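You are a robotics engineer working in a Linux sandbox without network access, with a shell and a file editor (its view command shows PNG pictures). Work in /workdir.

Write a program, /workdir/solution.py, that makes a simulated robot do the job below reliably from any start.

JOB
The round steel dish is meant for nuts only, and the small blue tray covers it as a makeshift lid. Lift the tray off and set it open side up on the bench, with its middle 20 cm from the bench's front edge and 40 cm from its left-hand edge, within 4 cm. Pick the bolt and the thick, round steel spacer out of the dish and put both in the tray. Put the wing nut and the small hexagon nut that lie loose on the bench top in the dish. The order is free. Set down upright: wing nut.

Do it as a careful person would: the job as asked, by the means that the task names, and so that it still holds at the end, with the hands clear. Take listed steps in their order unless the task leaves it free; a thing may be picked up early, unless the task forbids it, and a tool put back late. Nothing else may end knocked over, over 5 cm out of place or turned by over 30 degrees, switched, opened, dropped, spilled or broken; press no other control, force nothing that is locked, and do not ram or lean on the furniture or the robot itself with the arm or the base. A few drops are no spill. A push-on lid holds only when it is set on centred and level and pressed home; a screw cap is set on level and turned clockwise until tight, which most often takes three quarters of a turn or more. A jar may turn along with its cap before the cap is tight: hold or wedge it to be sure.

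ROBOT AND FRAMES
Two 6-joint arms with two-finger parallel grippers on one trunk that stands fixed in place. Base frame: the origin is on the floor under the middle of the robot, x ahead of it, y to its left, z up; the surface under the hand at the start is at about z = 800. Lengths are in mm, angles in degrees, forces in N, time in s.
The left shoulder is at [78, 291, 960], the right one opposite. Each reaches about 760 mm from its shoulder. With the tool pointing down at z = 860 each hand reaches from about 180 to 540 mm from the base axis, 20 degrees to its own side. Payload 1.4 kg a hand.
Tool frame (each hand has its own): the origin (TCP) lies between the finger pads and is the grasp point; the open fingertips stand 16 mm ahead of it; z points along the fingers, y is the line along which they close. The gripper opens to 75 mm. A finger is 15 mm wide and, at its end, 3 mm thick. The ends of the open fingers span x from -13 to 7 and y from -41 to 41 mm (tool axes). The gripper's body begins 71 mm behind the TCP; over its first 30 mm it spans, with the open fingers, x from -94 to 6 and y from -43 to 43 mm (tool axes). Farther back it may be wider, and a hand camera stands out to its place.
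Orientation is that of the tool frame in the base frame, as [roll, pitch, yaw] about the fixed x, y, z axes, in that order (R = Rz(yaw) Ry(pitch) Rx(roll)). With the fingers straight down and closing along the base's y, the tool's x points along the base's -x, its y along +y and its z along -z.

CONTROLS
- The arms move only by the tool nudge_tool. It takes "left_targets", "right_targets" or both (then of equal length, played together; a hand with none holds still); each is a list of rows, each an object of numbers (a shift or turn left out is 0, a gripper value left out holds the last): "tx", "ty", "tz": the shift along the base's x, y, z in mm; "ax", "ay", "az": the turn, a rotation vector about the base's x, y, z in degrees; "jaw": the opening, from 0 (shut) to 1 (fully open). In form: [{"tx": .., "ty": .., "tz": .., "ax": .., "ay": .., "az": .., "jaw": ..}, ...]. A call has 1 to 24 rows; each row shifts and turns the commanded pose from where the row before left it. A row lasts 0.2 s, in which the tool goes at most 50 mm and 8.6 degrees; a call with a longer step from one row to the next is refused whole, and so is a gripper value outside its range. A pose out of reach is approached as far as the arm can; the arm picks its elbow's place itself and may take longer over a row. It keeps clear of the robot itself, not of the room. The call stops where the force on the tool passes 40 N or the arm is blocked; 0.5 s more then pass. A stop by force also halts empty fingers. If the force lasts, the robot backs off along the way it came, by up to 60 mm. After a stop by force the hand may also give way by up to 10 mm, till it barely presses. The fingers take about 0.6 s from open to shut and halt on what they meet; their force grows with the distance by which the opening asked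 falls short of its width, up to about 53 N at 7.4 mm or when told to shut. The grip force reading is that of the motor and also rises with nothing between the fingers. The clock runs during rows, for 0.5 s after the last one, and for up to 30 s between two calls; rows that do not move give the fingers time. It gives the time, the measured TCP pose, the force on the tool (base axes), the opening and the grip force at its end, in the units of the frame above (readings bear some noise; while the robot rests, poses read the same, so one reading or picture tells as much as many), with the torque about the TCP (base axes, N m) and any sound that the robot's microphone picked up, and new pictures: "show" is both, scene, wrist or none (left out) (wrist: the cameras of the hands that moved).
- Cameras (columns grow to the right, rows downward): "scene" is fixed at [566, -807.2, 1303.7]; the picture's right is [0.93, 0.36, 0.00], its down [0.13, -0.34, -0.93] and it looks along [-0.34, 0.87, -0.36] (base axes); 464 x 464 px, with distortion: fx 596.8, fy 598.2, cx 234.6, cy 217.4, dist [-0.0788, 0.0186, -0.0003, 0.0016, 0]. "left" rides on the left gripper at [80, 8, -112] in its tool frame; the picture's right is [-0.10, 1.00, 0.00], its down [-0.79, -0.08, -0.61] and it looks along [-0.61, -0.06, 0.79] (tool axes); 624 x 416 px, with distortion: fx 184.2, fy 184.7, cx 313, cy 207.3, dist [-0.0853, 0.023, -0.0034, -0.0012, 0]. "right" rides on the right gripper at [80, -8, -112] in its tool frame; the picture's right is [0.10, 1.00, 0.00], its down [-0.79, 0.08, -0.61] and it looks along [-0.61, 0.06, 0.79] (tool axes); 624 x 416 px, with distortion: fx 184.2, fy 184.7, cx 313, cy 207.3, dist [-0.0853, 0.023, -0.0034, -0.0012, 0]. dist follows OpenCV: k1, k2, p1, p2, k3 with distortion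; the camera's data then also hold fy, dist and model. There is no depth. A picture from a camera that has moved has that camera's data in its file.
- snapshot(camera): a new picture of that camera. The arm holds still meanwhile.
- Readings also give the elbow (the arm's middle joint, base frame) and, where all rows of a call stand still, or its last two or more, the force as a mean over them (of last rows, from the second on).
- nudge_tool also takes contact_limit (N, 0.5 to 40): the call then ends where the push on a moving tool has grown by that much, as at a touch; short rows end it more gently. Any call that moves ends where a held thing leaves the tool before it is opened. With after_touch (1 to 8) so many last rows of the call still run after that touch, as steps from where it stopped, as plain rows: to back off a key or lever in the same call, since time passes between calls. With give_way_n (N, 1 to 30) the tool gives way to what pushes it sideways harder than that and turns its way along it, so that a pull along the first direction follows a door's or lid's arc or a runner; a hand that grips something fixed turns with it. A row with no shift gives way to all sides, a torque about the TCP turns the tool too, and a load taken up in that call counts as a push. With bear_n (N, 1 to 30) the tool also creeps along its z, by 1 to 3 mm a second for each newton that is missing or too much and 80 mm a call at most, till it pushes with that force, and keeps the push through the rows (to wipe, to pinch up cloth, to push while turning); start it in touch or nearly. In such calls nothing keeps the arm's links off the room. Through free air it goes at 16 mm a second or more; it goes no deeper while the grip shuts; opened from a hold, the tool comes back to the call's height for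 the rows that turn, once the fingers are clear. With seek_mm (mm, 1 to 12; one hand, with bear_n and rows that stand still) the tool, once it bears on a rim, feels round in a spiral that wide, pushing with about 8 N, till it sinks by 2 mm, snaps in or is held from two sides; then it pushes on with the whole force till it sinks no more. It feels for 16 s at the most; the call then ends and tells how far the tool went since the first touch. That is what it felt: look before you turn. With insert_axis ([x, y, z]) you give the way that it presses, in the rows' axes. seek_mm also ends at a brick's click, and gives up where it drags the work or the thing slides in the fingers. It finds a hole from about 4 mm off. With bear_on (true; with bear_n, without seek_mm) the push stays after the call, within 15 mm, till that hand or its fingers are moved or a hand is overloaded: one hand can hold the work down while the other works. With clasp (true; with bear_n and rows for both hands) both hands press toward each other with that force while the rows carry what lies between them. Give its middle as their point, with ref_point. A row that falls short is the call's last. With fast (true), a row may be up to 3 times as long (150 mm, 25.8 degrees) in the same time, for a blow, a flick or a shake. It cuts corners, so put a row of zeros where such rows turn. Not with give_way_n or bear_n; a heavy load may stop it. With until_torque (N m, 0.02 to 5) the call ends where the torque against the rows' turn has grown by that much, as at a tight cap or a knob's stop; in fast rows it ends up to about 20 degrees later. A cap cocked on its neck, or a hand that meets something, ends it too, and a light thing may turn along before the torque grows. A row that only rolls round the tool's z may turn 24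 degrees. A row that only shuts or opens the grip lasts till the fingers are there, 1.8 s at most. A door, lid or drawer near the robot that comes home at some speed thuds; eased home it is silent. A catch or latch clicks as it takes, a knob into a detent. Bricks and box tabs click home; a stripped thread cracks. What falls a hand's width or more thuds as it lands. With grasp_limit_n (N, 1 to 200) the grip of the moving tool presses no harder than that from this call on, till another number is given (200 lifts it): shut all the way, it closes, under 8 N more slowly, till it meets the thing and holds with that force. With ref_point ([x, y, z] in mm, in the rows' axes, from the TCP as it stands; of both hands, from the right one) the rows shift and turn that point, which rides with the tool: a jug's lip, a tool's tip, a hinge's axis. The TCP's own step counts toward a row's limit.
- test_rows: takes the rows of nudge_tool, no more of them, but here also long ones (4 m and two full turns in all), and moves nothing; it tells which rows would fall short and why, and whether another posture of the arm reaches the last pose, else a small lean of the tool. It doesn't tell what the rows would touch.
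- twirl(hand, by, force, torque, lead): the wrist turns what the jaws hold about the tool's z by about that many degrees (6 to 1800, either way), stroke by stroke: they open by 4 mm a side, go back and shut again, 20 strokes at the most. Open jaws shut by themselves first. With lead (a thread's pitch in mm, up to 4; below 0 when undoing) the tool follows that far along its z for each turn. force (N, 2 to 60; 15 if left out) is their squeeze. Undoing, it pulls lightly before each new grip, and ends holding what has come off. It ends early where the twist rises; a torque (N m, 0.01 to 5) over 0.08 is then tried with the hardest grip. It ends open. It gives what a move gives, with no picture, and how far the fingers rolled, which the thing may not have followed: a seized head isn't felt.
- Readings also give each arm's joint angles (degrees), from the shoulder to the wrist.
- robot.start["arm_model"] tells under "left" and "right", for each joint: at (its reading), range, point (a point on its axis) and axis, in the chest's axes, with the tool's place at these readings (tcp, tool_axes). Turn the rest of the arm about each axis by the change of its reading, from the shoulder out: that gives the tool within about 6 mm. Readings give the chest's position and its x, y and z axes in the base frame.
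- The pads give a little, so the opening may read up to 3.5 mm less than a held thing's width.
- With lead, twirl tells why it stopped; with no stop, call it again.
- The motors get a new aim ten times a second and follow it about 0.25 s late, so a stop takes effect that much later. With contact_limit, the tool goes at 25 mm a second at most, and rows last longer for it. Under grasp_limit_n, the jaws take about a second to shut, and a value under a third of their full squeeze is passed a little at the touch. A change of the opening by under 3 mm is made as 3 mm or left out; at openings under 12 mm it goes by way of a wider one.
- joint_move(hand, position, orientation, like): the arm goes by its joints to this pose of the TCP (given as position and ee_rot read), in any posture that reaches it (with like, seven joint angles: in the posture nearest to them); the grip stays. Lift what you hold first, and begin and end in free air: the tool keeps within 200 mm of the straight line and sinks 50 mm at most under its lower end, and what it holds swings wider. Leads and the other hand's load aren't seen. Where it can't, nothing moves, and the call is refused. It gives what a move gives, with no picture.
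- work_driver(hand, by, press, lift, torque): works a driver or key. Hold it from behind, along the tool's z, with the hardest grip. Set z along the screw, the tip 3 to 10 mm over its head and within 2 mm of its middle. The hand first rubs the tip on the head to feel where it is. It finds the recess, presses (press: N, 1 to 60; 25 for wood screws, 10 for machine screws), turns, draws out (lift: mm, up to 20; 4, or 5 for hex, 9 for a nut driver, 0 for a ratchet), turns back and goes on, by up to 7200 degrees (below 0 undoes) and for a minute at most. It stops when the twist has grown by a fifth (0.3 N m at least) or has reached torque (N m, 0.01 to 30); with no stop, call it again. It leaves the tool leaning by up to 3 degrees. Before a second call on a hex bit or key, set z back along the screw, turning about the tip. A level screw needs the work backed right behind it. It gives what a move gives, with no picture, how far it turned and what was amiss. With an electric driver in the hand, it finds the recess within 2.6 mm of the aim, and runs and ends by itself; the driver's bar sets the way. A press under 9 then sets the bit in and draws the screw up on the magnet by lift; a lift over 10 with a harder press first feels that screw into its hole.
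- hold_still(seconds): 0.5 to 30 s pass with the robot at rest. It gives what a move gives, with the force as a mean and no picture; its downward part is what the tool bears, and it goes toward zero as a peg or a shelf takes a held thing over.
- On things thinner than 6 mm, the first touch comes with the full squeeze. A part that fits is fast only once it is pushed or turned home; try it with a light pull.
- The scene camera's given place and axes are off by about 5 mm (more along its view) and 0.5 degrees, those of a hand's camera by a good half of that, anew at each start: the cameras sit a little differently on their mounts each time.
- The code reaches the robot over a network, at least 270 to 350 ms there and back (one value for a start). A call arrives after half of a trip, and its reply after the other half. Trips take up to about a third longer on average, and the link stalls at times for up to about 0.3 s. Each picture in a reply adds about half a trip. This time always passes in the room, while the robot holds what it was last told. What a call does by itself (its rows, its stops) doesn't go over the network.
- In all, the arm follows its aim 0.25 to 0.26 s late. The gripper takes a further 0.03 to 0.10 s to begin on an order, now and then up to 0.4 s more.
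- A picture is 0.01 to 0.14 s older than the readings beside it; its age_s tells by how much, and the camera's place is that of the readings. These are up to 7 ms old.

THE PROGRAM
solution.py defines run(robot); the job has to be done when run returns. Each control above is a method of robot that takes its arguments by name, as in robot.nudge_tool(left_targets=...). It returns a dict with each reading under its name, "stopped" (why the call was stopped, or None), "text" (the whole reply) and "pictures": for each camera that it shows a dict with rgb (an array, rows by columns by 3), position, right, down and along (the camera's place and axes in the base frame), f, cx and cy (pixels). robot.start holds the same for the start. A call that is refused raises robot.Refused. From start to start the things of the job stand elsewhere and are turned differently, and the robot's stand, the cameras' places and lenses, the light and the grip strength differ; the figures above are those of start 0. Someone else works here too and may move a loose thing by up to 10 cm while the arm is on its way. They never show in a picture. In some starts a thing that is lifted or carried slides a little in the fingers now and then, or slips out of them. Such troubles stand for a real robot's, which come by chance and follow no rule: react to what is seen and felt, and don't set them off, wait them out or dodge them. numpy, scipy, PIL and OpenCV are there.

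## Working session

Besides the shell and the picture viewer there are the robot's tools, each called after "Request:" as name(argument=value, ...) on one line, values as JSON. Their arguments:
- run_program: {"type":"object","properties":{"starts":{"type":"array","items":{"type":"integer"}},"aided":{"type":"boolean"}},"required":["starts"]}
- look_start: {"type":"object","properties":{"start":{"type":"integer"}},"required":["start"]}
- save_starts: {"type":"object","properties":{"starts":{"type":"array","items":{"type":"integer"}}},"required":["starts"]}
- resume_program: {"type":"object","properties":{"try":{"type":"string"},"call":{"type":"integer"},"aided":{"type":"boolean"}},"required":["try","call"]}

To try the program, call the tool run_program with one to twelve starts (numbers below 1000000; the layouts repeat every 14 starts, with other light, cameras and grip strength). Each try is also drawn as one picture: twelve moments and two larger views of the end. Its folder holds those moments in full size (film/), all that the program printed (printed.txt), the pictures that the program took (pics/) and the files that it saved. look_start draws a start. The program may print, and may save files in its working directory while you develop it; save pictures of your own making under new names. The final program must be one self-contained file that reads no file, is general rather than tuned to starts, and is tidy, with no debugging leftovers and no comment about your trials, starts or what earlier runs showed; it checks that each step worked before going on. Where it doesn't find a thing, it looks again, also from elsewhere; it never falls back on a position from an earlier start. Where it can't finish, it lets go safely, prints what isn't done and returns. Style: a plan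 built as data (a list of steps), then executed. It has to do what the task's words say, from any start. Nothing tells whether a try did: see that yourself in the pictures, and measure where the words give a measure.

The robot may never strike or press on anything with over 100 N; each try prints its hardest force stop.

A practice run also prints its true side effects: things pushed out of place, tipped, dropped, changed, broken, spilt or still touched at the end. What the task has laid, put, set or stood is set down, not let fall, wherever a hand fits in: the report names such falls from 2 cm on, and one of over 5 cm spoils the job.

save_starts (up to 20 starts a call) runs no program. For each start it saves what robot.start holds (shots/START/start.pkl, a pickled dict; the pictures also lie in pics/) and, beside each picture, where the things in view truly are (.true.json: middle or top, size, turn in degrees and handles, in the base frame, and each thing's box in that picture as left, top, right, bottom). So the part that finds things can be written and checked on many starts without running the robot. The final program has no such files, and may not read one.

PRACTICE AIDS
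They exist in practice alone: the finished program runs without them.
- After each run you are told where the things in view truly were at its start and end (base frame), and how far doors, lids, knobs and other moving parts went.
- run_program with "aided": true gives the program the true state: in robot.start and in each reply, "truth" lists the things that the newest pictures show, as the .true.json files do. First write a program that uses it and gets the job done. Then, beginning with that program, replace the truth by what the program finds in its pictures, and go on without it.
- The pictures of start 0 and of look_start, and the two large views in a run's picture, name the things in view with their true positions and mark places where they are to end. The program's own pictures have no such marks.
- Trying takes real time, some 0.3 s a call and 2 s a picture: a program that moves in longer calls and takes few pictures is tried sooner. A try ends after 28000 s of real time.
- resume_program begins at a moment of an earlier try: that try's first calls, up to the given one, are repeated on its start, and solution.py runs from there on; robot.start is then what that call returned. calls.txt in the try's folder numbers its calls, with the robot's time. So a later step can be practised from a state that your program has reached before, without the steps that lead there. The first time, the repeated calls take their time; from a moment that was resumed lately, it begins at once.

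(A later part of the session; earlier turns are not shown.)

```bash
cd /workdir && cat src/g_plan.py
```

```text
# ---------------------------------------------------------------- planning

CARRY_Z = 854.0  # what is carried clears the dish's rim at this height
CROSS_Z = 876.0  # the empty hand clears everything on the bench at this height
PAD = np.array([0.0, 0.0, 12.0])  # the part of the fingers that takes things
# Ways to open for a thing: wider than it by so much, off its middle by so much, and at what cost.
OPENINGS = ((20, 0, 0), (13, 0, 6), (7, 0, 25), (9, 4, 40))
RELEASE = 11.0  # to let a thing go, the fingers open by this much


def hand_points(*gaps):
    """Points on the fingers at these openings, the gripper's body and its camera, in the tool frame."""
    z = np.r_[TIP, 13, 9, 4, -2, -10, -19, -28, -40, -55]
    front, thickness = (np.interp(-z, -FINGER[:, 0], FINGER[:, k]) for k in (1, 2))
    fingers = [np.c_[FINGER_BACK + part * (front - FINGER_BACK), side * (gap / 2 + (1 - part) * thickness), z]
               for gap in gaps for side in (-1, 1) for part in (0, 0.5, 1)]
    body, camera = grid([-94, -45, 6], [-43, 0, 43], [-71]), grid([58, 102], [-28, 28], [-92, -132])
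    return np.concatenate(fingers + [body, camera])


class Room:
    """Tells how far points are, sideways, from whatever stands as high as they are."""

    CORNER, CELL, SIZE = np.array([0, -640, BENCH_Z]), np.array([2, 2, 4]), np.array([440, 640, 24])

    def __init__(self, tops, calibration):
        floor = grid(*(self.CORNER[k] + self.CELL[k] * np.arange(self.SIZE[k]) for k in (0, 1)), [BENCH_Z])
        depth, inward = calibration.bench_coordinates(floor).T
        unsurveyed = (depth > 470) | ((depth > 380) & (inward < -50))
        heights = np.select([unsurveyed, floor[:, 0] < STAND[0]], [np.inf, STAND[1]]).reshape(self.SIZE[:2])
        np.maximum.at(heights, self.cells(tops)[:2], tops[:, 2] + 2)
        levels = self.CORNER[2] + self.CELL[2] * np.arange(self.SIZE[2])
        self.free = np.stack([np.float16(cv2.distanceTransform(np.uint8(heights < z), cv2.DIST_L2, 5)) for z in levels], -1)

    def cells(self, points):
        return tuple(np.moveaxis(((points - self.CORNER) / self.CELL).round().astype(int).clip(0, self.SIZE - 1), -1, 0))

    def strain(self, chain, rot, tcp, points, rise, wanted=9.0):
        """What these poses cost, for crowding the points of the hand and for nearing the joints' ends."""
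        margin = np.minimum(chain.inverse(rot, tcp)[1], chain.inverse(rot, tcp + rise[..., None] * UP)[1])
        cost, ok = np.full(len(tcp), np.inf), margin > 0
        clearance = self.CELL[0] * self.free[self.cells(tcp[ok, None] + points @ rot[ok].swapaxes(1, 2))].min(1) - 1
        cost[ok] = np.where(clearance < 1, np.inf, 1.5 * (6 - margin[ok]).clip(0) + 80 * (1 - clearance / wanted).clip(0) ** 2)
        return cost


@dataclass
class Grasp:
    """A pose of a hand at a thing."""

    arm: Arm
    thing: Thing
    grip: Grip
    gap: float
    rot: np.ndarray
    tcp: np.ndarray
    cost: float

    def q(self, rise=0.0):
        return self.arm.chain.inverse(self.rot, self.tcp + rise * UP)[0]

    def is_below(self, rot, tcp):
        """Whether a hand in this pose hovers over the grasp."""
        return np.linalg.norm((tcp - self.tcp)[:2]) < 12 and np.linalg.norm(turn_vector(rot @ self.rot.T)) < 17

    def load(self):
        """Points on the thing, in the tool frame."""
        points = self.thing.world(self.thing.kind.shape.points)
        return (points[::1 + len(points) // 80] - self.tcp) @ self.rot

    def righted(self):
        """The same hold, turned in each way that sets a tipped thing up, with what that costs."""
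        thing, kind = self.thing, self.thing.kind
        for angle in kind.rightings:
            back = turn([0, -angle, 0])
            rot = spin(thing.yaw) @ back @ spin(-thing.yaw) @ self.rot
            tcp = thing.world(back @ thing.local(self.tcp) - foot(kind.shape.points @ back.T))
            fall = max(0.0, thing.place[2] - lowest(rot, tcp, hand_points(self.grip.width + RELEASE)))
            if rot[2, 2] < -0.7 and fall < 10:
                yield replace(self, thing=Thing(kind.better, thing.place, thing.yaw + kind.twist), rot=rot,
                              tcp=tcp + fall * UP, cost=2 * (abs(kind.tilt) - abs(angle)) + 3 * fall)


@dataclass
class Goal:
    """Spots on which a thing may be set down, and what each costs."""

    spots: np.ndarray
    costs: np.ndarray
    clearance: float  # wanted around the thing and the hand
    is_righting: bool = False


def grasps(arms, thing, room):
    """All ways to take a thing and lift it, the best first."""
    found = []
    for arm, grip, (spare, shift, penalty) in itertools.product(arms, thing.kind.grips, OPENINGS):
        heading, lean, roll = grid(grip.headings, thing.kind.leans, thing.kind.rolls).T
        rot, gap, at = attitude(thing.yaw + heading, lean, roll), grip.width + spare, thing.world(grip.at)
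        points = hand_points(gap, gap - spare / 2, grip.width)
        tcp = at - rot @ (PAD + [shift, 0, 0])
        tcp[:, 2] += at[2] - lowest(rot, tcp, points)
        rise = np.full(len(tcp), max(CARRY_Z - thing.place[2], 22))
        cost = room.strain(arm.chain, rot, tcp, points, rise) + grip.cost + penalty + 0.7 * np.abs(lean) + 2 * np.abs(roll)
        cost += 0.04 * np.abs(arm.chain.inverse(rot, tcp)[0] - arm.q).sum(1)
        found += [Grasp(arm, thing, grip, gap, rot[k], tcp[k], cost[k]) for k in np.flatnonzero(np.isfinite(cost))]
    return sorted(found, key=lambda grasp: grasp.cost)


def drop_at(hold, goal, room, near):
    """The hold, turned and shifted so as to set its thing down on the goal's best spot."""
    index, angle = grid(np.arange(len(goal.spots)), steps(170, 10)).T
    spots, thing, chain = goal.spots[index.astype(int)], hold.thing, hold.arm.chain
    rot, tcp = spin(angle) @ hold.rot, spots + spin(angle) @ (hold.tcp - thing.place)
    gap = hold.grip.width + RELEASE
    cost = room.strain(chain, rot, tcp, np.r_[hand_points(gap), hold.load()], CARRY_Z - spots[:, 2], goal.clearance)
    cost += hold.cost + goal.costs[index.astype(int)] + 0.06 * np.abs(angle)
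    if thing.kind.is_tipped:  # lying across the arm's reach, it can be taken with either lean
        cost += np.abs(wrap(thing.yaw + angle + 90 - bearing(spots - chain.points[0]), 180)) / 2
    if near is not None:
        cost += np.linalg.norm(tcp - near.tcp, axis=1).clip(0, 30) / 3 + np.linalg.norm(rot - near.rot, axis=(1, 2)) * 10
    k = cost.argmin()
    return Grasp(hold.arm, Thing(thing.kind, spots[k], thing.yaw + angle[k]), hold.grip, gap, rot[k], tcp[k], cost[k])


def best_drop(grasp, goals, room, near=None, limit=np.inf):
    """The cheapest way under the limit to set the grasped thing down at one of the goals, or None."""
    best = None
    for goal in goals:
        for hold in grasp.righted() if goal.is_righting else [replace(grasp, cost=0.0)]:
            if hold.cost + goal.costs.min() < limit and (drop := drop_at(hold, goal, room, near)).cost < limit:
                best, limit = drop, drop.cost
    return best


def best_grasp(arms, thing, goals, room):
    """The grasp that costs least together with its drop, or None."""
    best, least, tried = None, np.inf, set()
    for grasp in grasps(arms, thing, room):
        if grasp.cost > least - 3:
            break
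        key = (grasp.arm.hand, grasp.grip, thing.kind.period and tuple(grasp.rot[:2, 1].round(2)), tuple(grasp.rot[2].round(2)))
        if key not in tried:
            tried.add(key)
            if drop := best_drop(grasp, goals, room, limit=least - grasp.cost):
                best, least = grasp, grasp.cost + drop.cost
    return best


def vantage(arm, point, room, swing=0.0):
    """Joint readings from which the hand's camera sees the point well, and their cost."""
    heading = bearing(point - arm.chain.points[0]) + swing
    aside, lean, off_axis, distance = grid(steps(45, 15), LEANS, np.arange(5, 46, 5), np.arange(170, 380, 20)).T
    rot = attitude(heading + aside, lean)
    sight = attitude(heading + aside, lean + off_axis)[..., 2]
    tcp = point - distance[:, None] * sight - rot @ CAMERA
    points = hand_points(FULL_GAP)
    cost = room.strain(arm.chain, rot, tcp, points, np.zeros(len(tcp)))
    cost += distance / 4 + (lean + off_axis) / 2 + (off_axis - 15).clip(0) + np.abs(aside) / 2
    cost[lowest(rot, tcp, points) < CROSS_Z] = np.inf
    k = cost.argmin()
    return arm.chain.inverse(rot[k], tcp[k])[0], cost[k]
```

```bash
cd /workdir && cat src/h_job.py
```

```text
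# ---------------------------------------------------------------- the job


@dataclass(frozen=True)
class Step:
    """Take a thing and set it down in a container, or on the bench at a mark."""

    thing: str
    out_of: str = None
    into: str = None
    mark: tuple = None  # from the bench's front edge and from its left-hand edge
    upright: bool = False
    needs: "Step" = None

    def __str__(self):
        return f"the {self.thing} into the {self.into}" if self.into else f"the {self.thing} onto the bench"


UNCOVER = Step("tray", mark=(200, 400), upright=True)
PLAN = [
    UNCOVER,
    Step("bolt", out_of="dish", into="tray", needs=UNCOVER),
    Step("spacer", out_of="dish", into="tray", needs=UNCOVER),
    Step("hexagon nut", into="dish", needs=UNCOVER),
    Step("wing nut", into="dish", upright=True, needs=UNCOVER),
]

# Stances: reach, degrees inward, height, the camera's turn outward and the lean.
PARK = (270, -25, 990, 0, 0)
SURVEYS = [
    [(280, 20, 990, 20, 0), (260, 30, 970, 30, 0), (380, 25, 930, -70, 0),
     (380, 25, 930, 60, 0), (490, 20, 930, 0, 25), (260, 25, 930, 25, 0)],
    [(260, 0, 990, 40, 0), (340, 10, 960, -40, 0), (420, 0, 950, 50, 10), (300, 15, 950, 0, 0)],
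]
HOVER = 28.0  # the last look at a thing is taken from this far above the grasp
WITHIN_REACH = np.array([340.0, 0.0, BENCH_Z])  # of both hands
PRESS = 5.0  # the soft arm is sent this far beyond a surface, to be sure of reaching it
CERTAIN, SURE, LIKELY = 0.88, 0.72, 0.55  # the scores that end a search, that find a thing anew and that confirm it
ATTEMPTS = 6


class Job:
    def __init__(self, robot):
        self.arms = [Arm(robot, hand) for hand in HANDS]
        self.arm = None  # the one over the bench
        self.held = None  # the grasp by which it holds a thing
        self.calibration = Calibration([arm.chain for arm in self.arms])
        self.things, self.clutter = {}, np.zeros((0, 3))
        self.disturbed = set()  # the names of things that were handled or lost

    # ------------------------------------------------------------ moving and looking

    def room(self, without=None):
        solids = [thing.solid() for name, thing in self.things.items() if name != without]
        return Room(np.concatenate([self.clutter] + solids), self.calibration)

    def park(self):
        if self.arm:
            self.arm.travel(self.arm.stance(*PARK), hand_points(FULL_GAP), CROSS_Z + 20, gap=FULL_GAP)
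        self.arm = None

    def bring(self, arm, q, gap):
        """Bring an empty hand to these joint readings, with the other one out of the way."""
        if arm is not self.arm:
            self.park()
        self.arm = arm
        arm.travel(q, hand_points(FULL_GAP), CROSS_Z, gap=gap)

    def landmarks(self):
        """The tray serves as a measure once it has been seen to stand level."""
        return [thing for thing in self.things.values() if thing.kind is TRAY and thing.score > LIKELY]

    def look(self):
        view = self.arm.look()
        self.calibration.add(view)
        self.calibration.refine([view], self.landmarks(), 6, (5, 4))
        self.calibration.refine([view], self.landmarks(), 3, (3, 2))
        return view

    def inspect(self, point, swings=(-30, 30)):
        """Pictures of a place from several sides."""
        room, views = self.room(), []
        for swing in swings:
            options = [(*vantage(arm, point, room, swing), arm) for arm in self.arms]
            q, cost, arm = min(options, key=lambda option: option[1] - 25 * (option[2] is self.arm))
            if np.isfinite(cost):
                self.bring(arm, q, FULL_GAP)
                views.append(self.look())
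        return views

    def survey(self):
        """Look over the bench with both hands, and learn the arms' errors from the pictures."""
        calibration, views = self.calibration, self.calibration.views
        for arm in self.arms:
            arm.go([arm.stance(*PARK)], gap=FULL_GAP)
        for stances, least in zip(SURVEYS, (SURE, 0.4)):
            for self.arm in self.arms:
                for stance in stances:
                    self.arm.go([self.arm.stance(*stance)], pace=25)
                    self.arm.rest()
                    calibration.add(self.arm.look())
                self.arm.go([self.arm.stance(*stances[0]), self.arm.stance(*PARK)])
            self.arm = None
            if calibration.begin() and self.spot("tray", views, calibration.bench_point(235, 300), 450, least):
                break
        else:
            raise Trouble("the bench's corner and the tray are not both in sight")
        for reach, tolerances in ((10, (20, 10, 5, 5)), (5, (4, 2, 2)), (3, (4, 2, 2))):
            calibration.refine(views, self.landmarks(), reach, tolerances)
        if self.things["tray"].place[2] > BENCH_Z + 20:
            self.things["dish"] = Thing(DISH, self.things["tray"].place * [1, 1, 0] + BENCH_Z * UP, 0.0)
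        for name in ("dish", "wing nut", "hexagon nut"):
            if name not in self.things:
                self.spot(name, views, calibration.bench_point(235, 300), 450)
        floor = calibration.bench_point(*np.meshgrid(np.arange(6.0, 480, 3), np.arange(6.0, 700, 3)))
        self.clutter = find_clutter(views, floor, self.containers())

    # ------------------------------------------------------------ finding things

    def containers(self, without=None):
        return [self.things[name] for name in CONTAINERS if name in self.things and name != without]

    def is_open_bench(self, points, without=None):
        depth, inward = self.calibration.bench_coordinates(points).T
        free = (depth > 0) & (depth < 470) & (inward > 0) & (inward < 750)
        for container in self.containers(without):
            free &= ~container.covers(points) | (container.place[2] > BENCH_Z + 20) | (without == "tray")
        if len(self.clutter):
            free &= KDTree(self.clutter[:, :2]).query(points[:, :2])[0] > 4
        return free

    def kinds(self, name):
        """The ways in which a thing may lie. A container that was seen or set down level stays so."""
        stands = name in CONTAINERS and name in self.things and not self.things[name].kind.is_tipped
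        return KINDS[name] if name in self.disturbed and not stands else KINDS[name][:1]

    def supports(self, name, kind, views):
        """Whatever the thing may stand on."""
        containers, on_bench = self.containers(name), functools.partial(self.is_open_bench, without=name)
        for level in kind.levels:
            yield Support(BENCH_Z + level, on_bench, views, hidden_by=() if level else containers)
        for container in containers:
            if name in PARTS and not container.kind.is_tipped:
                above = [other for other in containers if other.place[2] > container.place[2]]
                yield Support(container.floor_z, container.covers, views, container.rim(), above)

    def spot(self, name, views, near, radius, least=SURE, level=None):
        """Search the pictures for a thing about a place, and tell whether it was found."""
        found = [(thing, support) for kind in self.kinds(name) for support in self.supports(name, kind, views)
                 if level is None or abs(support.z - level) < 1
                 for thing in support.search(kind, near, radius) if thing.score > least]
        rivals = [self.things[other].kind if other in self.things else kinds[0]
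                  for other, kinds in PARTS.items() if other != name and name in PARTS]
        for thing, support in sorted(found, key=lambda pair: -pair[0].score):
            if not support.has_rival(thing, rivals):
                if not any(known.kind is thing.kind and np.linalg.norm(known.place - thing.place) < 3
                           for known in self.landmarks()):
                    self.things[name] = thing
                return True
        return False

    def confirm(self, name, views):
        """Whether the pictures show the thing about where it is thought to be."""
        thing = self.things.get(name)
        return thing is not None and bool(views) and self.spot(name, views, thing.place, 18, LIKELY, thing.place[2])

    def seek(self, name, *likely):
        """Look for a thing at likely places, in the dish and the tray, and then all over the bench."""
        places = [*likely] + [container.place for container in self.containers(name)]
        places += list(self.calibration.bench_point(*grid((100, 270), (100, 300, 500)).T))
        self.things.pop(name, None)
        self.disturbed.add(name)
        found = []
        for count, place in enumerate(places):
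            views = self.inspect(place, (-30, 30) if count != 1 else (-50, 0, 50))
            for container in CONTAINERS.keys() - {name}:
                self.confirm(container, views)
            if views and self.spot(name, views, place, 170):
                found.append(self.things[name])
                if found[-1].score > CERTAIN:
                    break
                del self.things[name]
        if not found:
            raise Trouble(f"the {name} is not in sight")
        self.things[name] = max(found, key=lambda thing: thing.score)

    def locate(self, name, views, near):
        """Find a thing in these pictures of a place, or else go and seek it. Tells whether it had stayed put."""
        if self.confirm(name, views):
            return True
        if not (views and self.spot(name, views, near, 130)):
            self.seek(name, near)
        return False

    def look_into(self, container, names):
        if container not in self.things:
            self.seek(container)
        views = self.inspect(self.things[container].place)
        for name in (container, *names):
            self.locate(name, views, self.things[container].place)

    # ------------------------------------------------------------ picking and placing

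    def target(self, step):
        return self.things[step.into].place if step.into else self.calibration.bench_point(*step.mark)

    def goals(self, step, kind):
        """Where the thing may be set down: where it belongs or, for a better grip, on the bench."""
        if step.into:
            container = self.things[step.into]
            offsets = container.kind.spots
            leaves_room = 0.3 * np.abs(np.linalg.norm(offsets, axis=1) - 24)
            final = Goal(container.world(offsets) * [1, 1, 0] + container.floor_z * UP, leaves_room, 9)
        else:
            offsets = disc(18, 6)
            final = Goal(self.target(step) + offsets, 0.8 * np.linalg.norm(offsets, axis=1), 20)
        spots = self.calibration.bench_point(*grid(np.arange(50, 260, 40), np.arange(60, 600, 40)).T)
        detour = Goal(spots, np.linalg.norm(spots - WITHIN_REACH, axis=1) / 10, 35)
        if not kind.is_tipped:
            options = [(final, False, 0), (detour, False, 400)]
        elif step.upright:
            options = [(detour, True, 0), (final, True, 200), (detour, False, 400)]
        else:
            options = [(final, True, 0), (final, False, 80), (detour, False, 400)]
        return [replace(goal, is_righting=is_righting, costs=goal.costs + extra) for goal, is_righting, extra in options]

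    def is_done(self, step):
        thing = self.things.get(step.thing)
        if thing is None or (step.upright and thing.kind.is_tipped):
            return False
        if step.into:
            return step.into in self.things and self.things[step.into].holds(thing)
        return np.linalg.norm(thing.place - self.target(step)) < 30

    def check_hold(self):
        if not self.arm.is_holding():
            raise Trouble("it is not in the fingers")

    def pick(self, step):
        """Hover over the thing till a look from there, or from all round, confirms it. Then take it."""
        name, hovering, is_certain = step.thing, False, False
        for _ in range(6):
            thing = self.things[name]
            grasp = best_grasp(self.arms, thing, self.goals(step, thing.kind), self.room(without=name))
            if grasp is None:
                raise Trouble("there is no clear way")
            if hovering and grasp.arm is self.arm and grasp.is_below(*self.arm.pose()):
                break
            self.bring(grasp.arm, grasp.q(HOVER), grasp.gap)
            if is_certain:
                break
            hovering = self.locate(name, [self.look()], thing.place)
            seen = self.things[name]
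            is_certain = not hovering and seen.score > CERTAIN and np.linalg.norm(seen.place - thing.place) < 6
        else:
            raise Trouble("it does not stay where it is seen")
        arm = self.arm
        self.disturbed.add(name)
        arm.go([grasp.q(HOVER - 5)], pace=8, gap=grasp.gap)
        arm.settle(grasp.q(HOVER - 5))
        arm.go([grasp.q(3)], pace=5, free=False)
        arm.go([grasp.q(-PRESS if name in PARTS else 0)], pace=3, free=False)
        arm.grip(0)
        if not (arm.is_holding() and thing.kind.fits(arm.gap)):
            raise Trouble("the fingers did not get it")
        self.held = grasp
        del self.things[name]
        arm.go([grasp.q(20)], pace=5)
        self.check_hold()

    def carry(self, drop):
        points = np.r_[hand_points(self.held.gap), self.held.load()]
        self.arm.travel(drop.q(max(20, CARRY_Z - drop.thing.place[2])), points, CARRY_Z, pace=20)
        self.check_hold()

    def set_down(self, drop):
        arm = self.arm
        arm.go([drop.q(20)], pace=10)
        arm.settle(drop.q(20), within=2)
        arm.go([drop.q(-3)], pace=4, free=False)
        self.check_hold()
        arm.grip(arm.gap + RELEASE + 2)
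        self.held = None
        arm.go([drop.q(HOVER + 10)], pace=8)

    def place(self, step):
        """Carry the held thing over its spot, look once more, set it down and see that it is there."""
        drop = None
        for _ in range(3):
            new = best_drop(self.held, self.goals(step, self.held.thing.kind), self.room(), drop)
            if new is None:
                raise Trouble("there is no room for it")
            settled, drop = drop is not None and np.linalg.norm(new.tcp - drop.tcp) < 12, new
            if settled:
                break
            self.carry(drop)
            if step.into:
                views = [self.look()]
                if not self.confirm(step.into, views):
                    self.spot(step.into, views, self.target(step), 130)
        self.set_down(drop)
        self.things[step.thing] = drop.thing
        self.locate(step.thing, [self.look()], drop.thing.place)

    def let_go(self):
        """Put a held thing back where it was taken, open the fingers a little and lift them clear."""
        if self.held and self.arm.is_holding():
            with contextlib.suppress(Trouble):
                if not self.held.is_below(*self.arm.pose()):
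                    self.carry(self.held)
                self.set_down(self.held)
        self.held = None
        if self.arm:
            self.arm.grip(min(FULL_GAP, self.arm.gap + 12))
            self.arm.go([self.arm.raised(self.arm.q, hand_points(self.arm.gap), CARRY_Z + 10)], pace=8)

    def carry_out(self, step, plan):
        if step.out_of and step.thing not in self.things:
            self.look_into(step.out_of, [other.thing for other in plan
                                         if other.out_of == step.out_of and other.thing not in self.things])
        has_fallen = False  # a thing that falls into its place has not been set down there
        for _ in range(ATTEMPTS):
            for name in filter(None, (step.into, step.thing)):
                if name not in self.things:
                    self.seek(name)
            if self.is_done(step) and not has_fallen:
                return
            taken_from, has_fallen = self.things[step.thing].place, False
            try:
                self.pick(step)
                self.place(step)
            except Trouble as trouble:
                print(f"Moving {step}: {trouble}")
                has_fallen = step.thing not in self.things
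                below = self.arm.pose()[1] * [1, 1, 0] + BENCH_Z * UP if self.arm else taken_from
                self.let_go()
                self.seek(step.thing, below, taken_from)

    def work(self, plan):
        """Do the steps, then look at everything again; repeat for what does not hold."""
        self.survey()
        for _ in range(3):
            for step in plan:
                if step.needs is None or self.is_done(step.needs):
                    try:
                        self.carry_out(step, plan)
                    except Trouble as trouble:
                        print(f"Moving {step}: {trouble}")
                        self.let_go()
            for container in ("tray", "dish"):
                self.look_into(container, [step.thing for step in plan if step.into == container and self.is_done(step)])
            if all(map(self.is_done, plan)):
                break


def run(robot):
    job = Job(robot)
    for action in (functools.partial(job.work, PLAN), job.let_go, job.park):
        try:
            action()
        except Trouble as trouble:
            print(f"Stopped: {trouble}")
    undone = [str(step) for step in PLAN if not job.is_done(step)]
    print("Not done: " + "; ".join(undone) if undone else "All done.")
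```

```bash
cd /workdir && cat src/d_search.py src/f_motion.py
```

```text
# ---------------------------------------------------------------- finding things


@functools.lru_cache(12)
def clues(view, blur):
    """For each pixel: its edge as a vector at twice the edge's angle, how busy it is, and a 1."""
    image = cv2.GaussianBlur(23 * np.sqrt(view.rgb + np.float32(10)), (0, 0), blur)
    dx, dy = (cv2.Scharr(image, -1, *order) / 32 for order in ((1, 0), (0, 1)))
    tensor = np.dstack([dy * dy - dx * dx, -2 * dx * dy, dx * dx + dy * dy]).reshape(*image.shape[:2], 3, 3).mean(3)
    around = cv2.GaussianBlur(tensor, (0, 0), 0.8 + 1.2 * blur)
    scale = 0.3 * tensor[..., 2] + 0.7 * around[..., 2] + 2 * np.median(tensor[..., 2]) + 0.5
    crosswise = np.sqrt((around[..., 2] - np.hypot(around[..., 0], around[..., 1])).clip(0)) + 0.01
    busy = np.log(crosswise / np.median(crosswise) / 2 + 0.5)
    busy -= 0.5 * cv2.GaussianBlur(busy, (0, 0), 12)
    return np.dstack([tensor[..., 0] / scale, tensor[..., 1] / scale, busy, np.ones_like(busy)]).astype(np.float16)


def agreement(kind, masks, centre, offsets, rots):
    """For each offset from the centre and each turn: how well the edges agree, and how busy they are."""
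    shape, sums = kind.shape, 0.0
    for view, mask in masks.items():
        turns, shown = np.nonzero(shape.shown((view.place - centre) @ rots)[1])
        points = centre + apply(rots[turns], shape.points[shown])
        pixels = view.pixels(points)
        moves = view.pixels(points + np.eye(3)[:, None]) - pixels
        ways = np.einsum("kc,ckp->kp", apply(rots[turns], shape.pieces[shown]), moves) @ [1, 1j]
        lengths = np.abs(ways) + 1e-6
        weights = np.c_[(ways ** 2).real / lengths, (ways ** 2).imag / lengths, lengths, lengths].astype(np.float32)
        moves = np.tensordot(np.float32(offsets), np.float32(moves), 1)
        reach = np.abs(moves).max() + 2
        (left, top), (right, bottom) = np.int32(np.clip([pixels.min(0) - reach, pixels.max(0) + reach], 0,
                                                        np.flip(mask.shape) - 1) + [[0], [1]])
        patch = np.float32(clues(view, kind.blur)[top:bottom, left:right]) * mask[top:bottom, left:right, None]
        values = sample(patch, moves + np.float32(pixels - [left, top]))
        values *= weights
        sums = sums + np.add.reduceat(values, np.searchsorted(turns, np.arange(len(rots))), axis=1)
    seen = sums[..., 3] + 2 * kind.size
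    return (sums[..., 0] + sums[..., 1]) / seen, sums[..., 2] / seen


def best_fit(kind, masks, centre, count, step, yaws):
    """The best of the turns, within so many steps of the centre."""
    offsets = grid(steps(count, 1), steps(count, 1), [0]) * step
    edges, busy = np.concatenate([agreement(kind, masks, centre, offsets, spin(yaws[k:k + 20]))
                                  for k in range(0, len(yaws), 20)], axis=2)
    scores = edges + 0.3 * busy * (kind.walls is None)
    site, k = np.unravel_index(scores.argmax(), scores.shape)
    return Thing(kind, centre + offsets[site], yaws[k], scores[site, k])


class Support:
    """A level surface on which things may stand, and the parts of the pictures that show it."""

    def __init__(self, z, includes, views, window=None, hidden_by=()):
        self.z, self.includes = z, includes
        self.masks = {view: view.free * (1 if window is None else view.covered(window)) for view in views}
        for view, container in itertools.product(views, hidden_by):
            self.masks[view] *= 1 - view.covered(container.world(container.kind.shape.points))

    def coarseness(self, kind, sites):
        """How poorly each picture shows each site; infinite for all but the best few pictures."""
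        points = sites[:, None] + ring(kind.size / 3, kind.shape.height / 2, 8)
        table = np.array([np.where(sample(mask, view.pixels(points)).mean(1) > 0.45, view.coarseness(sites), np.inf)
                          for view, mask in self.masks.items()])
        ranked = np.sort(table, 0)[:4]
        return np.where(table <= np.minimum(ranked[-1], 2 * ranked[0]).clip(0, 900), table, np.inf)

    def best_masks(self, kind, site):
        return dict(itertools.compress(self.masks.items(), np.isfinite(self.coarseness(kind, site[None])[:, 0])))

    def promising(self, kind, sites, count):
        """The sites that have most of the thing's tint or, for small steel things, are busiest."""
        points = sites[:, None] + disc(kind.size / 3, kind.size / 12) + kind.shape.height / 2 * UP
        shows, values = np.isfinite(self.coarseness(kind, sites)), np.zeros(len(sites))
        for (view, mask), used in zip(self.masks.items(), shows):
            if used.any():
                image = view.tinted(kind.tint) / view.white if kind.tint else np.float32(clues(view, kind.blur)[..., 2])
                values[used] += sample((image - np.median(image)) * mask, view.pixels(points[used])).mean(1)
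        seen = shows.any(0)
        return sites[seen][np.argsort(-values[seen] / shows.sum(0)[seen])[:count]]

    def search(self, kind, near, radius, tiles=70):
        """Fits of the kind near a place. A fit scores by how much it beats those a little beside it."""
        step, tiles = (1.5, tiles) if kind.walls is None else (4.0, tiles // 6)
        turn_step = np.degrees(4 * step / kind.size)
        yaws = np.linspace(0, kind.period, max(1, round(kind.period / turn_step)), endpoint=False)
        sites = near * [1, 1, 0] + self.z * UP + disc(radius + 5 * step, 10 * step)
        rough = [best_fit(kind, self.best_masks(kind, site), site, 5, step, yaws)
                 for site in self.promising(kind, sites[self.includes(sites)], tiles)]
        found = []
        for thing in sorted(rough, key=lambda thing: -thing.score):
            masks = self.best_masks(kind, thing.place)
            if masks and len(found) < 6 and all(np.linalg.norm(thing.place - other.place) > 4 * step for other in found):
                for part in (0.7, 0.2):
                    yaws = thing.yaw + steps(2 if kind.period else 0, 1) * part * turn_step
                    thing = best_fit(kind, masks, thing.place, 3, part * step, yaws)
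                thing.score -= agreement(kind, masks, thing.place, ring(0.3 * kind.size, 0, 24), spin([thing.yaw]))[0].max()
                thing.score /= kind.par
                found.append(thing)
        return [thing for thing in found if np.linalg.norm((thing.place - near)[:2]) < radius
                and (kind.walls is not None or self.includes(thing.footprint()).all())]

    def has_rival(self, thing, kinds):
        """Whether one of these kinds fits better where the thing was found."""
        return any(rival.score > thing.score and rival.overlaps(thing)
                   for kind in kinds for rival in self.search(kind, thing.place, max(kind.size, thing.kind.size) / 2, 6))


def find_clutter(views, floor, things):
    """Points on the large, dark or coloured things that stand on these level points of the bench."""
    points = floor[..., None, :] + np.arange(5.0, 50, 6)[:, None] * UP
    seen, foreign = np.zeros((2,) + points.shape[:-1])
    for view in views:
        below = view.pixels(floor.reshape(-1, 3))
        colour = np.percentile(sample(view.rgb, below[view.sees(below)]), 70, axis=0)
        pixels = view.pixels(points)
        shown = view.sees(pixels)
        seen += shown
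        foreign += shown * sample(((view.rgb / colour).min(2) < 0.45).astype(np.float32), pixels)
    filled = np.logical_and.accumulate((seen >= 2) & (foreign > 0.7 * seen), axis=-1)
    for thing in things:
        filled[thing.covers(floor, 30)] = False
    return points[filled & ndimage.binary_opening(filled[..., 0], np.ones((8, 8)))[..., None]]

# ---------------------------------------------------------------- motion


def lowest(rot, tcp, points):
    """The height of the lowest of these points of the tool frame."""
    return tcp[..., 2] + (rot[..., 2, :] @ points.T).min(-1)


class Arm:
    """Moves one hand to true poses, leading its soft joints by as much as they trail."""

    LAG = np.array([0.2, 0.6, 0.35, 0.25, 0.3, 0.3])  # each joint's trail through friction
    ROW_KEYS = ("tx", "ty", "tz", "ax", "ay", "az")

    def __init__(self, robot, hand):
        self.robot, self.hand, self.chain = robot, hand, Chain(robot.start, hand)
        self.read(robot.start)
        self.aim = self.q

    def read(self, reply):
        self.reply, self.q, self.gap = reply, self.chain.joints(reply), reply[self.hand + "_finger_gap"]

    def pose(self):
        return self.chain.true(self.q)

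    def stance(self, reach, inward, z, yaw, lean):
        """Joint angles for a pose given about the arm's base, mirrored for the two arms."""
        side = SIDE[self.hand]
        tcp = self.chain.points[0] * [1, 1, 0] + reach * spin(-side * inward)[:, 0] + z * UP
        return self.chain.backward(attitude(side * (yaw - inward), lean), tcp)

    def call(self, rows, **options):
        try:
            self.read(self.robot.nudge_tool(**{self.hand + "_targets": rows}, **options))
        except self.robot.Refused as refusal:
            self.aim = self.q
            raise Trouble(str(refusal)) from refusal
        if self.reply["stopped"]:
            self.aim = self.q
            raise Trouble(self.reply["stopped"])

    def rows(self, aim, pace):
        """Rows from the command to the aim. They are short where a stretched arm would fall behind."""
        for count in itertools.count(1):
            line = np.linspace(self.aim, aim, count + 1)
            rot, tcp = self.chain.forward(line)[:2]
            shifts, turns = np.diff(tcp, axis=0), turn_vector(rot[1:] @ rot[:-1].swapaxes(1, 2))
            drifts = np.diff(self.chain.backward(*self.chain.true(line)) - line, axis=0)
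            if count > 40 or all(np.linalg.norm(changes, axis=1).max() <= most for changes, most
                                 in ((shifts, pace), (turns, min(8, 1 + pace / 4)), (drifts, 1))):
                return [dict(zip(self.ROW_KEYS, row)) for row in np.c_[shifts, turns].tolist()]

    def drive(self, aims, pace, gap=None):
        """Take the command through these joint angles."""
        rows = []
        for aim in aims:
            rows += self.rows(aim, pace)
            self.aim = aim
        if gap is not None:
            rows[0]["jaw"] = gap / FULL_GAP
        for first in range(0, len(rows), 24):
            self.call(rows[first:first + 24])

    def go(self, path, pace=30, gap=None, free=True):
        """Pass through these joint readings. In free air, what the arm misses shows where its command is."""
        leads = np.clip(np.diff([self.q] + list(path), axis=0) / 0.15, -1, 1) * self.LAG
        self.drive(np.array(path) + leads, pace, gap)
        if free:
            excess = self.aim - self.q - leads[-1]
            self.aim = self.aim - excess * (0.8 if np.abs(excess).max() > 2.5 else 0.25)

    def settle(self, q, within=1.2):
        """Correct what is left of the way to these joint readings."""
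        for _ in range(3):
            if np.linalg.norm(self.chain.forward(q)[1] - self.chain.forward(self.q)[1]) < within:
                break
            miss, trail = q - self.q, self.aim - self.q
            way = np.clip(miss / 0.15, -1, 1)
            self.drive([q + way * np.where(trail * way > 0.7 * self.LAG, np.abs(trail), 0.8 * self.LAG)], 3)

    def raised(self, q, points, height):
        """Joint readings with the points at this height or above, leaning outward if need be."""
        rot, tcp = self.chain.true(q)
        tip, axis = tcp + TIP * rot[:, 2], unit(np.cross(tcp - self.chain.points[0], UP))
        rot = turn(np.outer(np.arange(0.0, 40, 3), axis)) @ rot
        tcp = tip - TIP * rot[..., 2]
        tcp[:, 2] += (height - lowest(rot, tcp, points)).clip(0)
        options, margins = self.chain.inverse(rot, tcp)
        return options[margins.clip(None, -1).argmax()]

    def travel(self, q, points, height, **options):
        """Rise till the points are at this height, cross over and come down to these joint readings."""
        ends = self.raised(self.q, points, height), self.raised(q, points, height)
        rot, tcp = self.chain.true(np.linspace(*ends, 2 + int(np.abs(ends[1] - ends[0]).max() / 15)))
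        tcp[:, 2] += (height - lowest(rot, tcp, points)).clip(0)
        self.go([*self.chain.inverse(rot, tcp)[0], q], **options)

    def rest(self):
        self.call([{"tx": 0.0}] * 2)

    def grip(self, gap):
        self.call([{"jaw": gap / FULL_GAP}])

    def is_holding(self):
        """Whether the shut fingers have something between them."""
        return self.gap > 0.6

    def look(self):
        pictures = self.robot.snapshot(camera=self.hand)["pictures"]
        return View({**self.reply, "pictures": pictures}, self.chain)
```

```bash
cd /workdir && cat src/e_calib.py; cat dev/build.sh dev/recorder.py dev/wing_only.py; ls runs | tail -5
```

```text
# ---------------------------------------------------------------- calibration


def fit_mount(chain, views):
    """Find how the camera sits on the hand from the outline of the open fingers."""
    view = views[0]
    image = np.percentile([v.tinted() for v in views], 80, axis=0).astype(np.float32)
    z = np.arange(15.0, -45, -1.0)
    front, thickness = (np.interp(-z, -FINGER[:, 0], FINGER[:, k]) for k in (1, 2))
    curves = []
    for side in (-1, 1):
        back = np.c_[np.full_like(z, FINGER_BACK), side * (FULL_GAP / 2 + thickness), z]
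        tip = grid(np.arange(4.0, -5, -1), [side * FULL_GAP / 2], [TIP])
        slant = np.c_[front, np.full_like(z, side * FULL_GAP / 2), z][z > -22]
        curves += [(back, side), (tip, -side), (slant, -side)]
    points = np.concatenate([curve for curve, _ in curves])
    normals = []
    for curve, side in curves:
        normal = unit(np.gradient(view.tool_pixels(curve), axis=0))[:, ::-1] * [1, -1]
        normals.append(normal * np.sign(normal[:, :1]) * side)
    normals = np.concatenate(normals)
    shifts = grid(steps(6, 1.0), steps(6, 1.0), steps(6, 2.0))
    pixels = view.tool_pixels(points, shifts[:, None])
    contrast = (sample(image, pixels + 1.5 * normals) - sample(image, pixels - 1.5 * normals)).mean(1)
    fit = np.r_[shifts[contrast.argmax()], 0.0]
    for reach in (3, 2):
        found, strength = steepest(-image, view.tool_pixels(points, fit[:3]), normals, reach)
        good = strength > 0.3 * np.percentile(strength, 80)

        def misses(x):
            off = ((view.tool_pixels(points, x[:3]) - found) * normals).sum(1) + x[3]
            return np.r_[off[good], x[:3] / 3, x[3]]

        fit = least_squares(misses, fit, loss="cauchy", f_scale=0.5).x
    chain.mount_shift = fit[:3]
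    for view in views:
        view.free = view.unhidden(margin=2.5)


@dataclass
class Sighting:
    """Rays of one picture to points on a landmark's edges, which are given in the landmark's frame."""

    rays: np.ndarray
    points: np.ndarray
    tangents: np.ndarray
    sigma: np.ndarray  # each point's error, in pixels
    swell: float  # by how many pixels the whole outline may seem too wide or too narrow


class Calibration:
    """Fits the arms' errors to what all pictures show.

    Features seen in two pictures must lie on rays that meet, and the edges of the landmarks
    (the bench's corner and the tray) must show where their shapes say.
    """

    SLACK = np.array([0.12, 0.12, 0.12, 0.45, 0.45, 0.45])  # play in the joints: degrees, mm
    SLAB = 30.0  # about the bench top's thickness

    def __init__(self, chains):
        self.chains, self.views = chains, []
        self.features, self.links = {}, []
        self.bench = None  # its front left corner
        self.sightings = {}  # by picture and landmark
        self.sift = cv2.SIFT_create(1200, contrastThreshold=0.015)

    def add(self, view):
        """Take in a picture and match its features, one to one, to the most similar earlier pictures."""
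        self.place_views([view])
        self.views.append(view)
        points, marks = self.sift.detectAndCompute(cv2.cvtColor(view.rgb, cv2.COLOR_RGB2GRAY), view.free)
        if len(points) < 12:
            return
        rays = view.rays(np.array([point.pt for point in points]) - 0.25)
        marks = np.sqrt(marks / marks.sum(1, keepdims=True))
        for other in sorted(self.features, key=view.unlikeness)[:8]:
            other_rays, other_marks = self.features[other]
            likeness = other_marks @ marks.T
            best, second = np.argsort(-likeness, axis=1)[:, :2].T
            rows = np.arange(len(best))
            is_clear = 1 - likeness[rows, best] < 0.56 * (1 - likeness[rows, second])
            pairs = rows[is_clear & (likeness.argmax(0)[best] == rows)]
            if len(pairs) < 12:
                continue
            a, b = other_rays[pairs], rays[best[pairs]]
            _, agree = cv2.findEssentialMat(a[:, :2] / a[:, 2:], b[:, :2] / b[:, 2:], np.eye(3),
                                            cv2.USAC_MAGSAC, 0.999, 1 / view.focal[0])
            if agree is not None and agree.sum() >= 10 and np.linalg.norm(view.place - other.place) > 10:
                self.links.append((other, view, a[agree[:, 0] > 0], b[agree[:, 0] > 0]))
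        self.features[view] = rays, marks

    @staticmethod
    def cameras(chain, views, errors):
        """The cameras' axes and places by the arm's model."""
        tool, tcp = chain.true(np.array([view.q for view in views]), errors)
        mount = tool @ turn(errors[Chain.MOUNT])
        offsets = np.array([view.mount_place for view in views]) + chain.mount_shift
        return mount @ np.array([view.mount_rot for view in views]), tcp + apply(mount, offsets)

    def place_views(self, views):
        for chain in self.chains:
            own = [view for view in views if view.chain is chain]
            if own:
                for view, rot, place in zip(own, *self.cameras(chain, own, chain.errors)):
                    view.rot, view.place = turn(view.slack[:3]) @ rot, place + view.slack[3:]

    def bench_point(self, depth, inward):
        """The point at these distances from the bench's front edge and from its left-hand edge."""
        return self.bench.world(np.stack(np.broadcast_arrays(depth, np.negative(inward), 0), -1))

    def bench_coordinates(self, points):
        return self.bench.local(points)[..., :2] * [1, -1]

    def find_bench(self, views):
        """The bright top's front left corner in an overhead mosaic of the pictures, or None."""
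        xs, ys = np.arange(100.0, 760, 3), np.arange(-420.0, 560, 3)
        layers = overhead(views, (view.tinted() / view.white for view in views), xs, ys, BENCH_Z)
        mosaic = middle_layer(layers).astype(np.float32).clip(0, 1) ** 2
        mosaic[xs < STAND[0]] = np.nan

        def rise(points, inward):
            inside, outside = (sample(mosaic, ((points + k * inward)[..., 1::-1] - [ys[0], xs[0]]) / 3) for k in (8, -8))
            return np.nan_to_num(inside - outside).clip(-0.1, 0.5).mean(-1)

        corners = grid(np.arange(STAND[0] + 9, 460, 3), np.arange(60.0, 500, 3), [BENCH_Z])[:, None]
        lengths, found = np.arange(12.0, 300, 12)[:, None], []
        for yaw in steps(6, 1.5):
            back, right = spin(yaw)[:, 0], -spin(yaw)[:, 1]
            score = rise(corners + 1.5 * lengths * right, back) + rise(corners + lengths * back, right)
            found.append(Thing(None, corners[score.argmax(), 0], yaw, score.max()))
        best = max(found, key=lambda corner: corner.score)
        return best if best.score > 0.25 else None

    def trace_bench(self, view, reach):
        """Find the bench's two edges in a picture. An edge seen from outside is less sure."""
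        rows, rot = [], spin(self.bench.yaw)
        for tangent, outward, start, end in (((0, 1, 0), (-1, 0, 0), -650, 0), ((1, 0, 0), (0, 1, 0), 10, 400)):
            local = np.outer(np.arange(start, end, 10.0), tangent) - UP
            points, outside = self.bench.world(local), self.bench.local(view.place) @ outward > -5
            pixels, normals = view.across(points, rot @ outward, rot @ tangent)
            face = np.abs(((view.pixels(points - self.SLAB * UP) - pixels) * normals).sum(1)) * outside
            found, strength = steepest(view.tinted(), pixels + normals * face[:, None] / 2, normals, reach + face.mean() / 2)
            good = view.sees(pixels + reach * normals) & view.sees(pixels - reach * normals) & (strength > 12)
            if good.sum() >= 5:
                rows += zip(view.rays(found[good]), local[good] - outside * self.SLAB / 2 * UP,
                            itertools.repeat(tangent), 0.7 + 2 * face[good])
        self.sightings.pop((view, self.bench), None)
        if rows:
            self.sightings[view, self.bench] = Sighting(*map(np.array, zip(*rows)), 0.2)

    def trace(self, view, thing, reach):
        """Find a container's outline in a picture, up to so many pixels from where it is expected."""
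        shape, rot, image = thing.kind.shape, spin(thing.yaw), view.tinted(thing.kind.tint)
        eye, outward = thing.local(view.place), shape.faces + shape.other_faces
        tangents = unit(shape.pieces * np.copysign(1, (np.cross(shape.points - eye, shape.pieces) * outward).sum(1))[:, None])
        pixels, normals = view.across(thing.world(shape.points), outward @ rot.T, tangents @ rot.T)
        used = shape.shown(eye)[0] & view.sees(pixels + reach * normals) & view.sees(pixels - reach * normals)
        self.sightings.pop((view, thing), None)
        if used.sum() < 20:
            return
        pixels, normals = pixels[used] + grid(steps(reach, 1), steps(reach, 1))[:, None], normals[used]
        fall = (sample(image, pixels - normals) - sample(image, pixels + normals)).clip(-10, 50).mean(1)
        found, strength = steepest(image, pixels[fall.argmax()], normals, 1.5 + reach / 6)
        good = strength > 9
        if good.mean() > 0.5:
            self.sightings[view, thing] = Sighting(view.rays(found[good]), shape.points[used][good],
                                                   tangents[used][good], np.full(good.sum(), 0.7), 0.4)

    def equations(self, fewest):
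        """Blocks of misses, in their standard deviations, with their slopes by the two things they tie."""
        for first, second, rays, other_rays in self.links:
            if len(rays) < fewest:
                continue
            base = second.place - first.place
            way, a, b = unit(base), rays @ first.rot.T, other_rays @ second.rot.T
            way_a, way_b, both = np.cross(way, a), np.cross(way, b), np.cross(a, b)
            by_shift = (both - np.outer(both @ way, way)) / np.linalg.norm(base)
            slopes = np.c_[np.radians(np.cross(way_b, a)), -by_shift, np.radians(np.cross(b, way_a)), by_shift]
            sigma = 0.35 / first.focal[0] * np.sqrt((way_a ** 2 + way_b ** 2).sum(1) + 1e-3)
            yield first, second, both @ way / sigma, slopes / sigma[:, None]
        for (view, thing), sighting in self.sightings.items():
            rays, tangents = sighting.rays @ view.rot.T, sighting.tangents @ spin(thing.yaw).T
            sight = thing.world(sighting.points) - view.place
            normals, by_shift = np.cross(sight, tangents), np.cross(tangents, rays)
            by_turn = np.cross(rays, normals)
            slopes = np.c_[np.radians(by_turn), -by_shift,
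                           np.radians(np.cross(view.place - thing.place, by_shift) - by_turn), by_shift]
            sigma = sighting.sigma / view.focal[0] * np.linalg.norm(normals, axis=1)
            block, swell = np.c_[(rays * normals).sum(1), slopes] / sigma[:, None], sighting.swell / sighting.sigma
            block -= np.outer(swell, swell @ block) * (1 - (1 + swell @ swell) ** -0.5) / (swell @ swell)
            yield view, thing, block[:, 0], block[:, 1:]

    def solve(self, tolerances=(4, 2, 2)):
        """Robust Gauss-Newton steps on each picture's slack, the landmarks and the arms' errors."""
        landmarks = list(dict.fromkeys(thing for _, thing in self.sightings))
        columns = {item: 6 * k + np.arange(6) for k, item in enumerate(self.views + landmarks)}
        size, count = 6 * len(columns), len(Chain.SPREAD)
        effect = np.eye(size, size + count * len(self.chains))
        for c, chain in enumerate(self.chains):
            views = [view for view in self.views if view.chain is chain]
            rot, place = self.cameras(chain, views, chain.errors)
            for k, change in enumerate(np.eye(count) * 0.01):
                new_rot, new_place = self.cameras(chain, views, chain.errors + change)
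                effect[[columns[view] for view in views], size + c * count + k] = np.c_[
                    turn_vector(new_rot @ rot.swapaxes(1, 2)), new_place - place] / 0.01
        stays_level = np.ravel([[1e-3, 1e-3, 3, 50, 50, 1e-3] for thing in landmarks])
        spread = np.r_[np.tile(self.SLACK, len(self.views)), stays_level, np.tile(Chain.SPREAD, len(self.chains))]
        for tolerance in tolerances:
            normal, gradient = np.zeros((size, size)), np.zeros(size)
            for first, second, misses, slopes in self.equations(fewest=25 if tolerance > 4 else 10):
                both = np.r_[columns[first], columns[second]]
                weighted = slopes.T / (1 + (misses / tolerance) ** 2) * min(1.0, 60 / len(misses))
                normal[np.ix_(both, both)] += weighted @ slopes
                gradient[both] += weighted @ misses
            drift = np.r_[np.ravel([view.slack for view in self.views]), np.zeros(len(stays_level)),
                          np.ravel([chain.errors - Chain.EXPECTED for chain in self.chains])]
            step = -np.linalg.solve(effect.T @ normal @ effect + np.diag(spread ** -2.0),
                                    effect.T @ gradient + drift / spread ** 2)
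            for view in self.views:
                view.slack = view.slack + step[columns[view]]
            for thing in landmarks:
                _, _, yaw, x, y, _ = step[columns[thing]]
                thing.place, thing.yaw = thing.place + [x, y, 0], thing.yaw + yaw
            for chain, change in zip(self.chains, step[size:].reshape(-1, count)):
                chain.errors = chain.errors + change
            self.place_views(self.views)

    def refine(self, views, containers, reach, tolerances=(4, 2, 2)):
        for view in views:
            self.trace_bench(view, reach)
            for thing in containers:
                self.trace(view, thing, reach)
        self.solve(tolerances)

    def begin(self):
        """A fresh fit to the features and the bench. Tells whether it found the bench and is plausible."""
        for view in self.views:
            view.slack = np.zeros(6)
        for chain in self.chains:
            chain.errors = Chain.EXPECTED
            fit_mount(chain, [view for view in self.views if view.chain is chain])
        self.place_views(self.views)
        self.sightings = {}
        self.solve((30, 20, 10, 5, 5))
        self.bench = self.find_bench(self.views)
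        if self.bench is None:
            return False
        self.refine(self.views, [], 12, (20, 10, 5, 5))
        self.refine(self.views, [], 6)
        return all(np.all(np.abs(chain.errors - Chain.EXPECTED) < 8 * Chain.SPREAD) for chain in self.chains)


#!/bin/bash
# usage: build.sh files...  (appends recorder)
cd /workdir; cat "$@" dev/recorder.py > solution.py; python3 -m py_compile solution.py


# ---- development recorder
import pickle, time, traceback
LOG = []
TRUE_NAME={'tray':'fuse tray','dish':'steel parts dish','bolt':'bolt','spacer':'steel spacer','hexagon nut':'nut','wing nut':'wing nut'}
TRUTH = {}
class Recorder:
    def __init__(s, robot):
        s._r = robot; s.start = robot.start; s.Refused = robot.Refused
        LOG.append(('start', {}, robot.start)); s._keep(robot.start)
    def _keep(s, r):
        for t in r.get('truth', []) or []:
            TRUTH[(t['name'], 'centre' in t)] = t
    def __getattr__(s, name):
        f = getattr(s._r, name)
        def g(**kw):
            r = f(**kw); LOG.append((name, kw, r)); s._keep(r); return r
        return g
def note(*a):
    LOG.append(('note', {}, a))
_spot = Job.spot
def spot(s, name, views, near, radius, least=SURE, level=None):
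    t0 = time.process_time(); ok = _spot(s, name, views, near, radius, least, level); t = s.things.get(name)
    txt = f'spot {name} n{len(views)} r{radius} ' + (f'{t.score:.2f} k{KINDS[name].index(t.kind)} {t.place.round()} {t.yaw:.0f}' if ok else f'NOT near {np.round(near)}')
    if ok and (TRUE_NAME[name], True) in TRUTH and ('workbench top', False) in TRUTH:
        T = TRUTH[TRUE_NAME[name], True]; top = TRUTH['workbench top', False]['top']
        p = s.calibration.bench.world(np.r_[T['centre'][:2], T['foot_top_z'][0]] - [top[0] - 260, top[1] + 300, 800])
        txt += f" err {(t.place - p).round(1)} {wrap(t.yaw - T['yaw'] - s.calibration.bench.yaw, min(180, t.kind.period)) if t.kind.period else 0:.0f} tilt {T['tilt']}"
    note(txt + f' {time.process_time() - t0:.1f}s'); return ok
Job.spot = spot
LAST = []
_best_grasp = best_grasp
def best_grasp(*a):
    LAST[:] = [_best_grasp(*a)]; return LAST[0]
def ypr(g): return (Rotation.from_matrix(g.rot @ np.diag([-1, 1, -1.])).as_euler('ZYX', degrees=True) * [1, -1, 1]).round()
_pick = Job.pick
def pick(s, step):
    why = ''
    try: _pick(s, step)
    except Trouble as t: why = 'FAIL ' + str(t)[:40]; raise
    finally:
        g = LAST[0]
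        if g: note('pick', step.thing, g.arm.hand, ypr(g), f'k{KINDS[step.thing].index(g.thing.kind)}', np.array(g.grip.at), why, 'open', g.gap, 'gap', g.arm.gap, 'cost %.0f' % g.cost)
        else: note('nopick', step.thing, why)
Job.pick = pick
_set_down = Job.set_down
def set_down(s, d):
    name = next(n for n, ks in KINDS.items() if d.thing.kind in ks)
    note('down', name, ypr(d), f'k{KINDS[name].index(d.thing.kind)}', d.thing.place.round(), 'gap', s.arm.gap, 'cost %.0f' % d.cost); _set_down(s, d)
Job.set_down = set_down
_run = run
def run(robot):
    np.set_printoptions(linewidth=200, suppress=True, precision=2)
    try:
        _run(Recorder(robot))
    except Exception:
        traceback.print_exc()
    finally:
        pickle.dump(LOG, open('log.pkl', 'wb'))


def work(s, plan):
    s.survey(); step = Step('wing nut', mark=(90, 480), upright=True)
    rng = np.random.default_rng(int(abs(s.arms[0].q).sum() * 1e4))
    for n in range(3):
        t = s.things['wing nut']
        k = replace(WING_NUT, grips=[Grip((0, 0, 11), 37, (90, 270))], leans=(-35, 35), rolls=(0,)); KINDS['wing nut'].append(k)
        s.things['wing nut'] = replace(t, kind=k); grasp = best_grasp(s.arms, s.things['wing nut'], s.goals(step, k), s.room('wing nut')); KINDS['wing nut'].pop()
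        g = replace(grasp, thing=t); s.bring(g.arm, g.q(HOVER), g.gap); s.arm.settle(g.q(HOVER - 5)); s.arm.go([g.q(0)], pace=4, free=False); s.arm.grip(0)
        s.held = g; del s.things['wing nut']; s.arm.go([g.q(20)], pace=5)
        goal = s.goals(step, WING_NUT)[1]; goal.costs = goal.costs - 400 + rng.uniform(0, 30, len(goal.costs))
        r = max((turn(sign * 75 * g.rot[:, 1]) for sign in (1, -1)), key=lambda r: -(r @ g.rot)[2, 2])
        d = best_drop(replace(g, rot=r @ g.rot, tcp=t.place + 14 * UP + r @ (g.tcp - t.place - 10 * UP)), [goal], s.room())
        s.carry(d); s.set_down(d); s.seek('wing nut', d.thing.place)
        note('LANDED wing nut', TRUTH['wing nut', True]['centre'], TRUTH['wing nut', True]['tilt'])
        s.carry_out(step, plan)
        note('RESULT wing nut', TRUTH['wing nut', True]['centre'], TRUTH['wing nut', True]['tilt'])
        if not s.is_done(step): break
Job.work = work
019_start79
020_start80
020_start81
020_start82
020_start83
```

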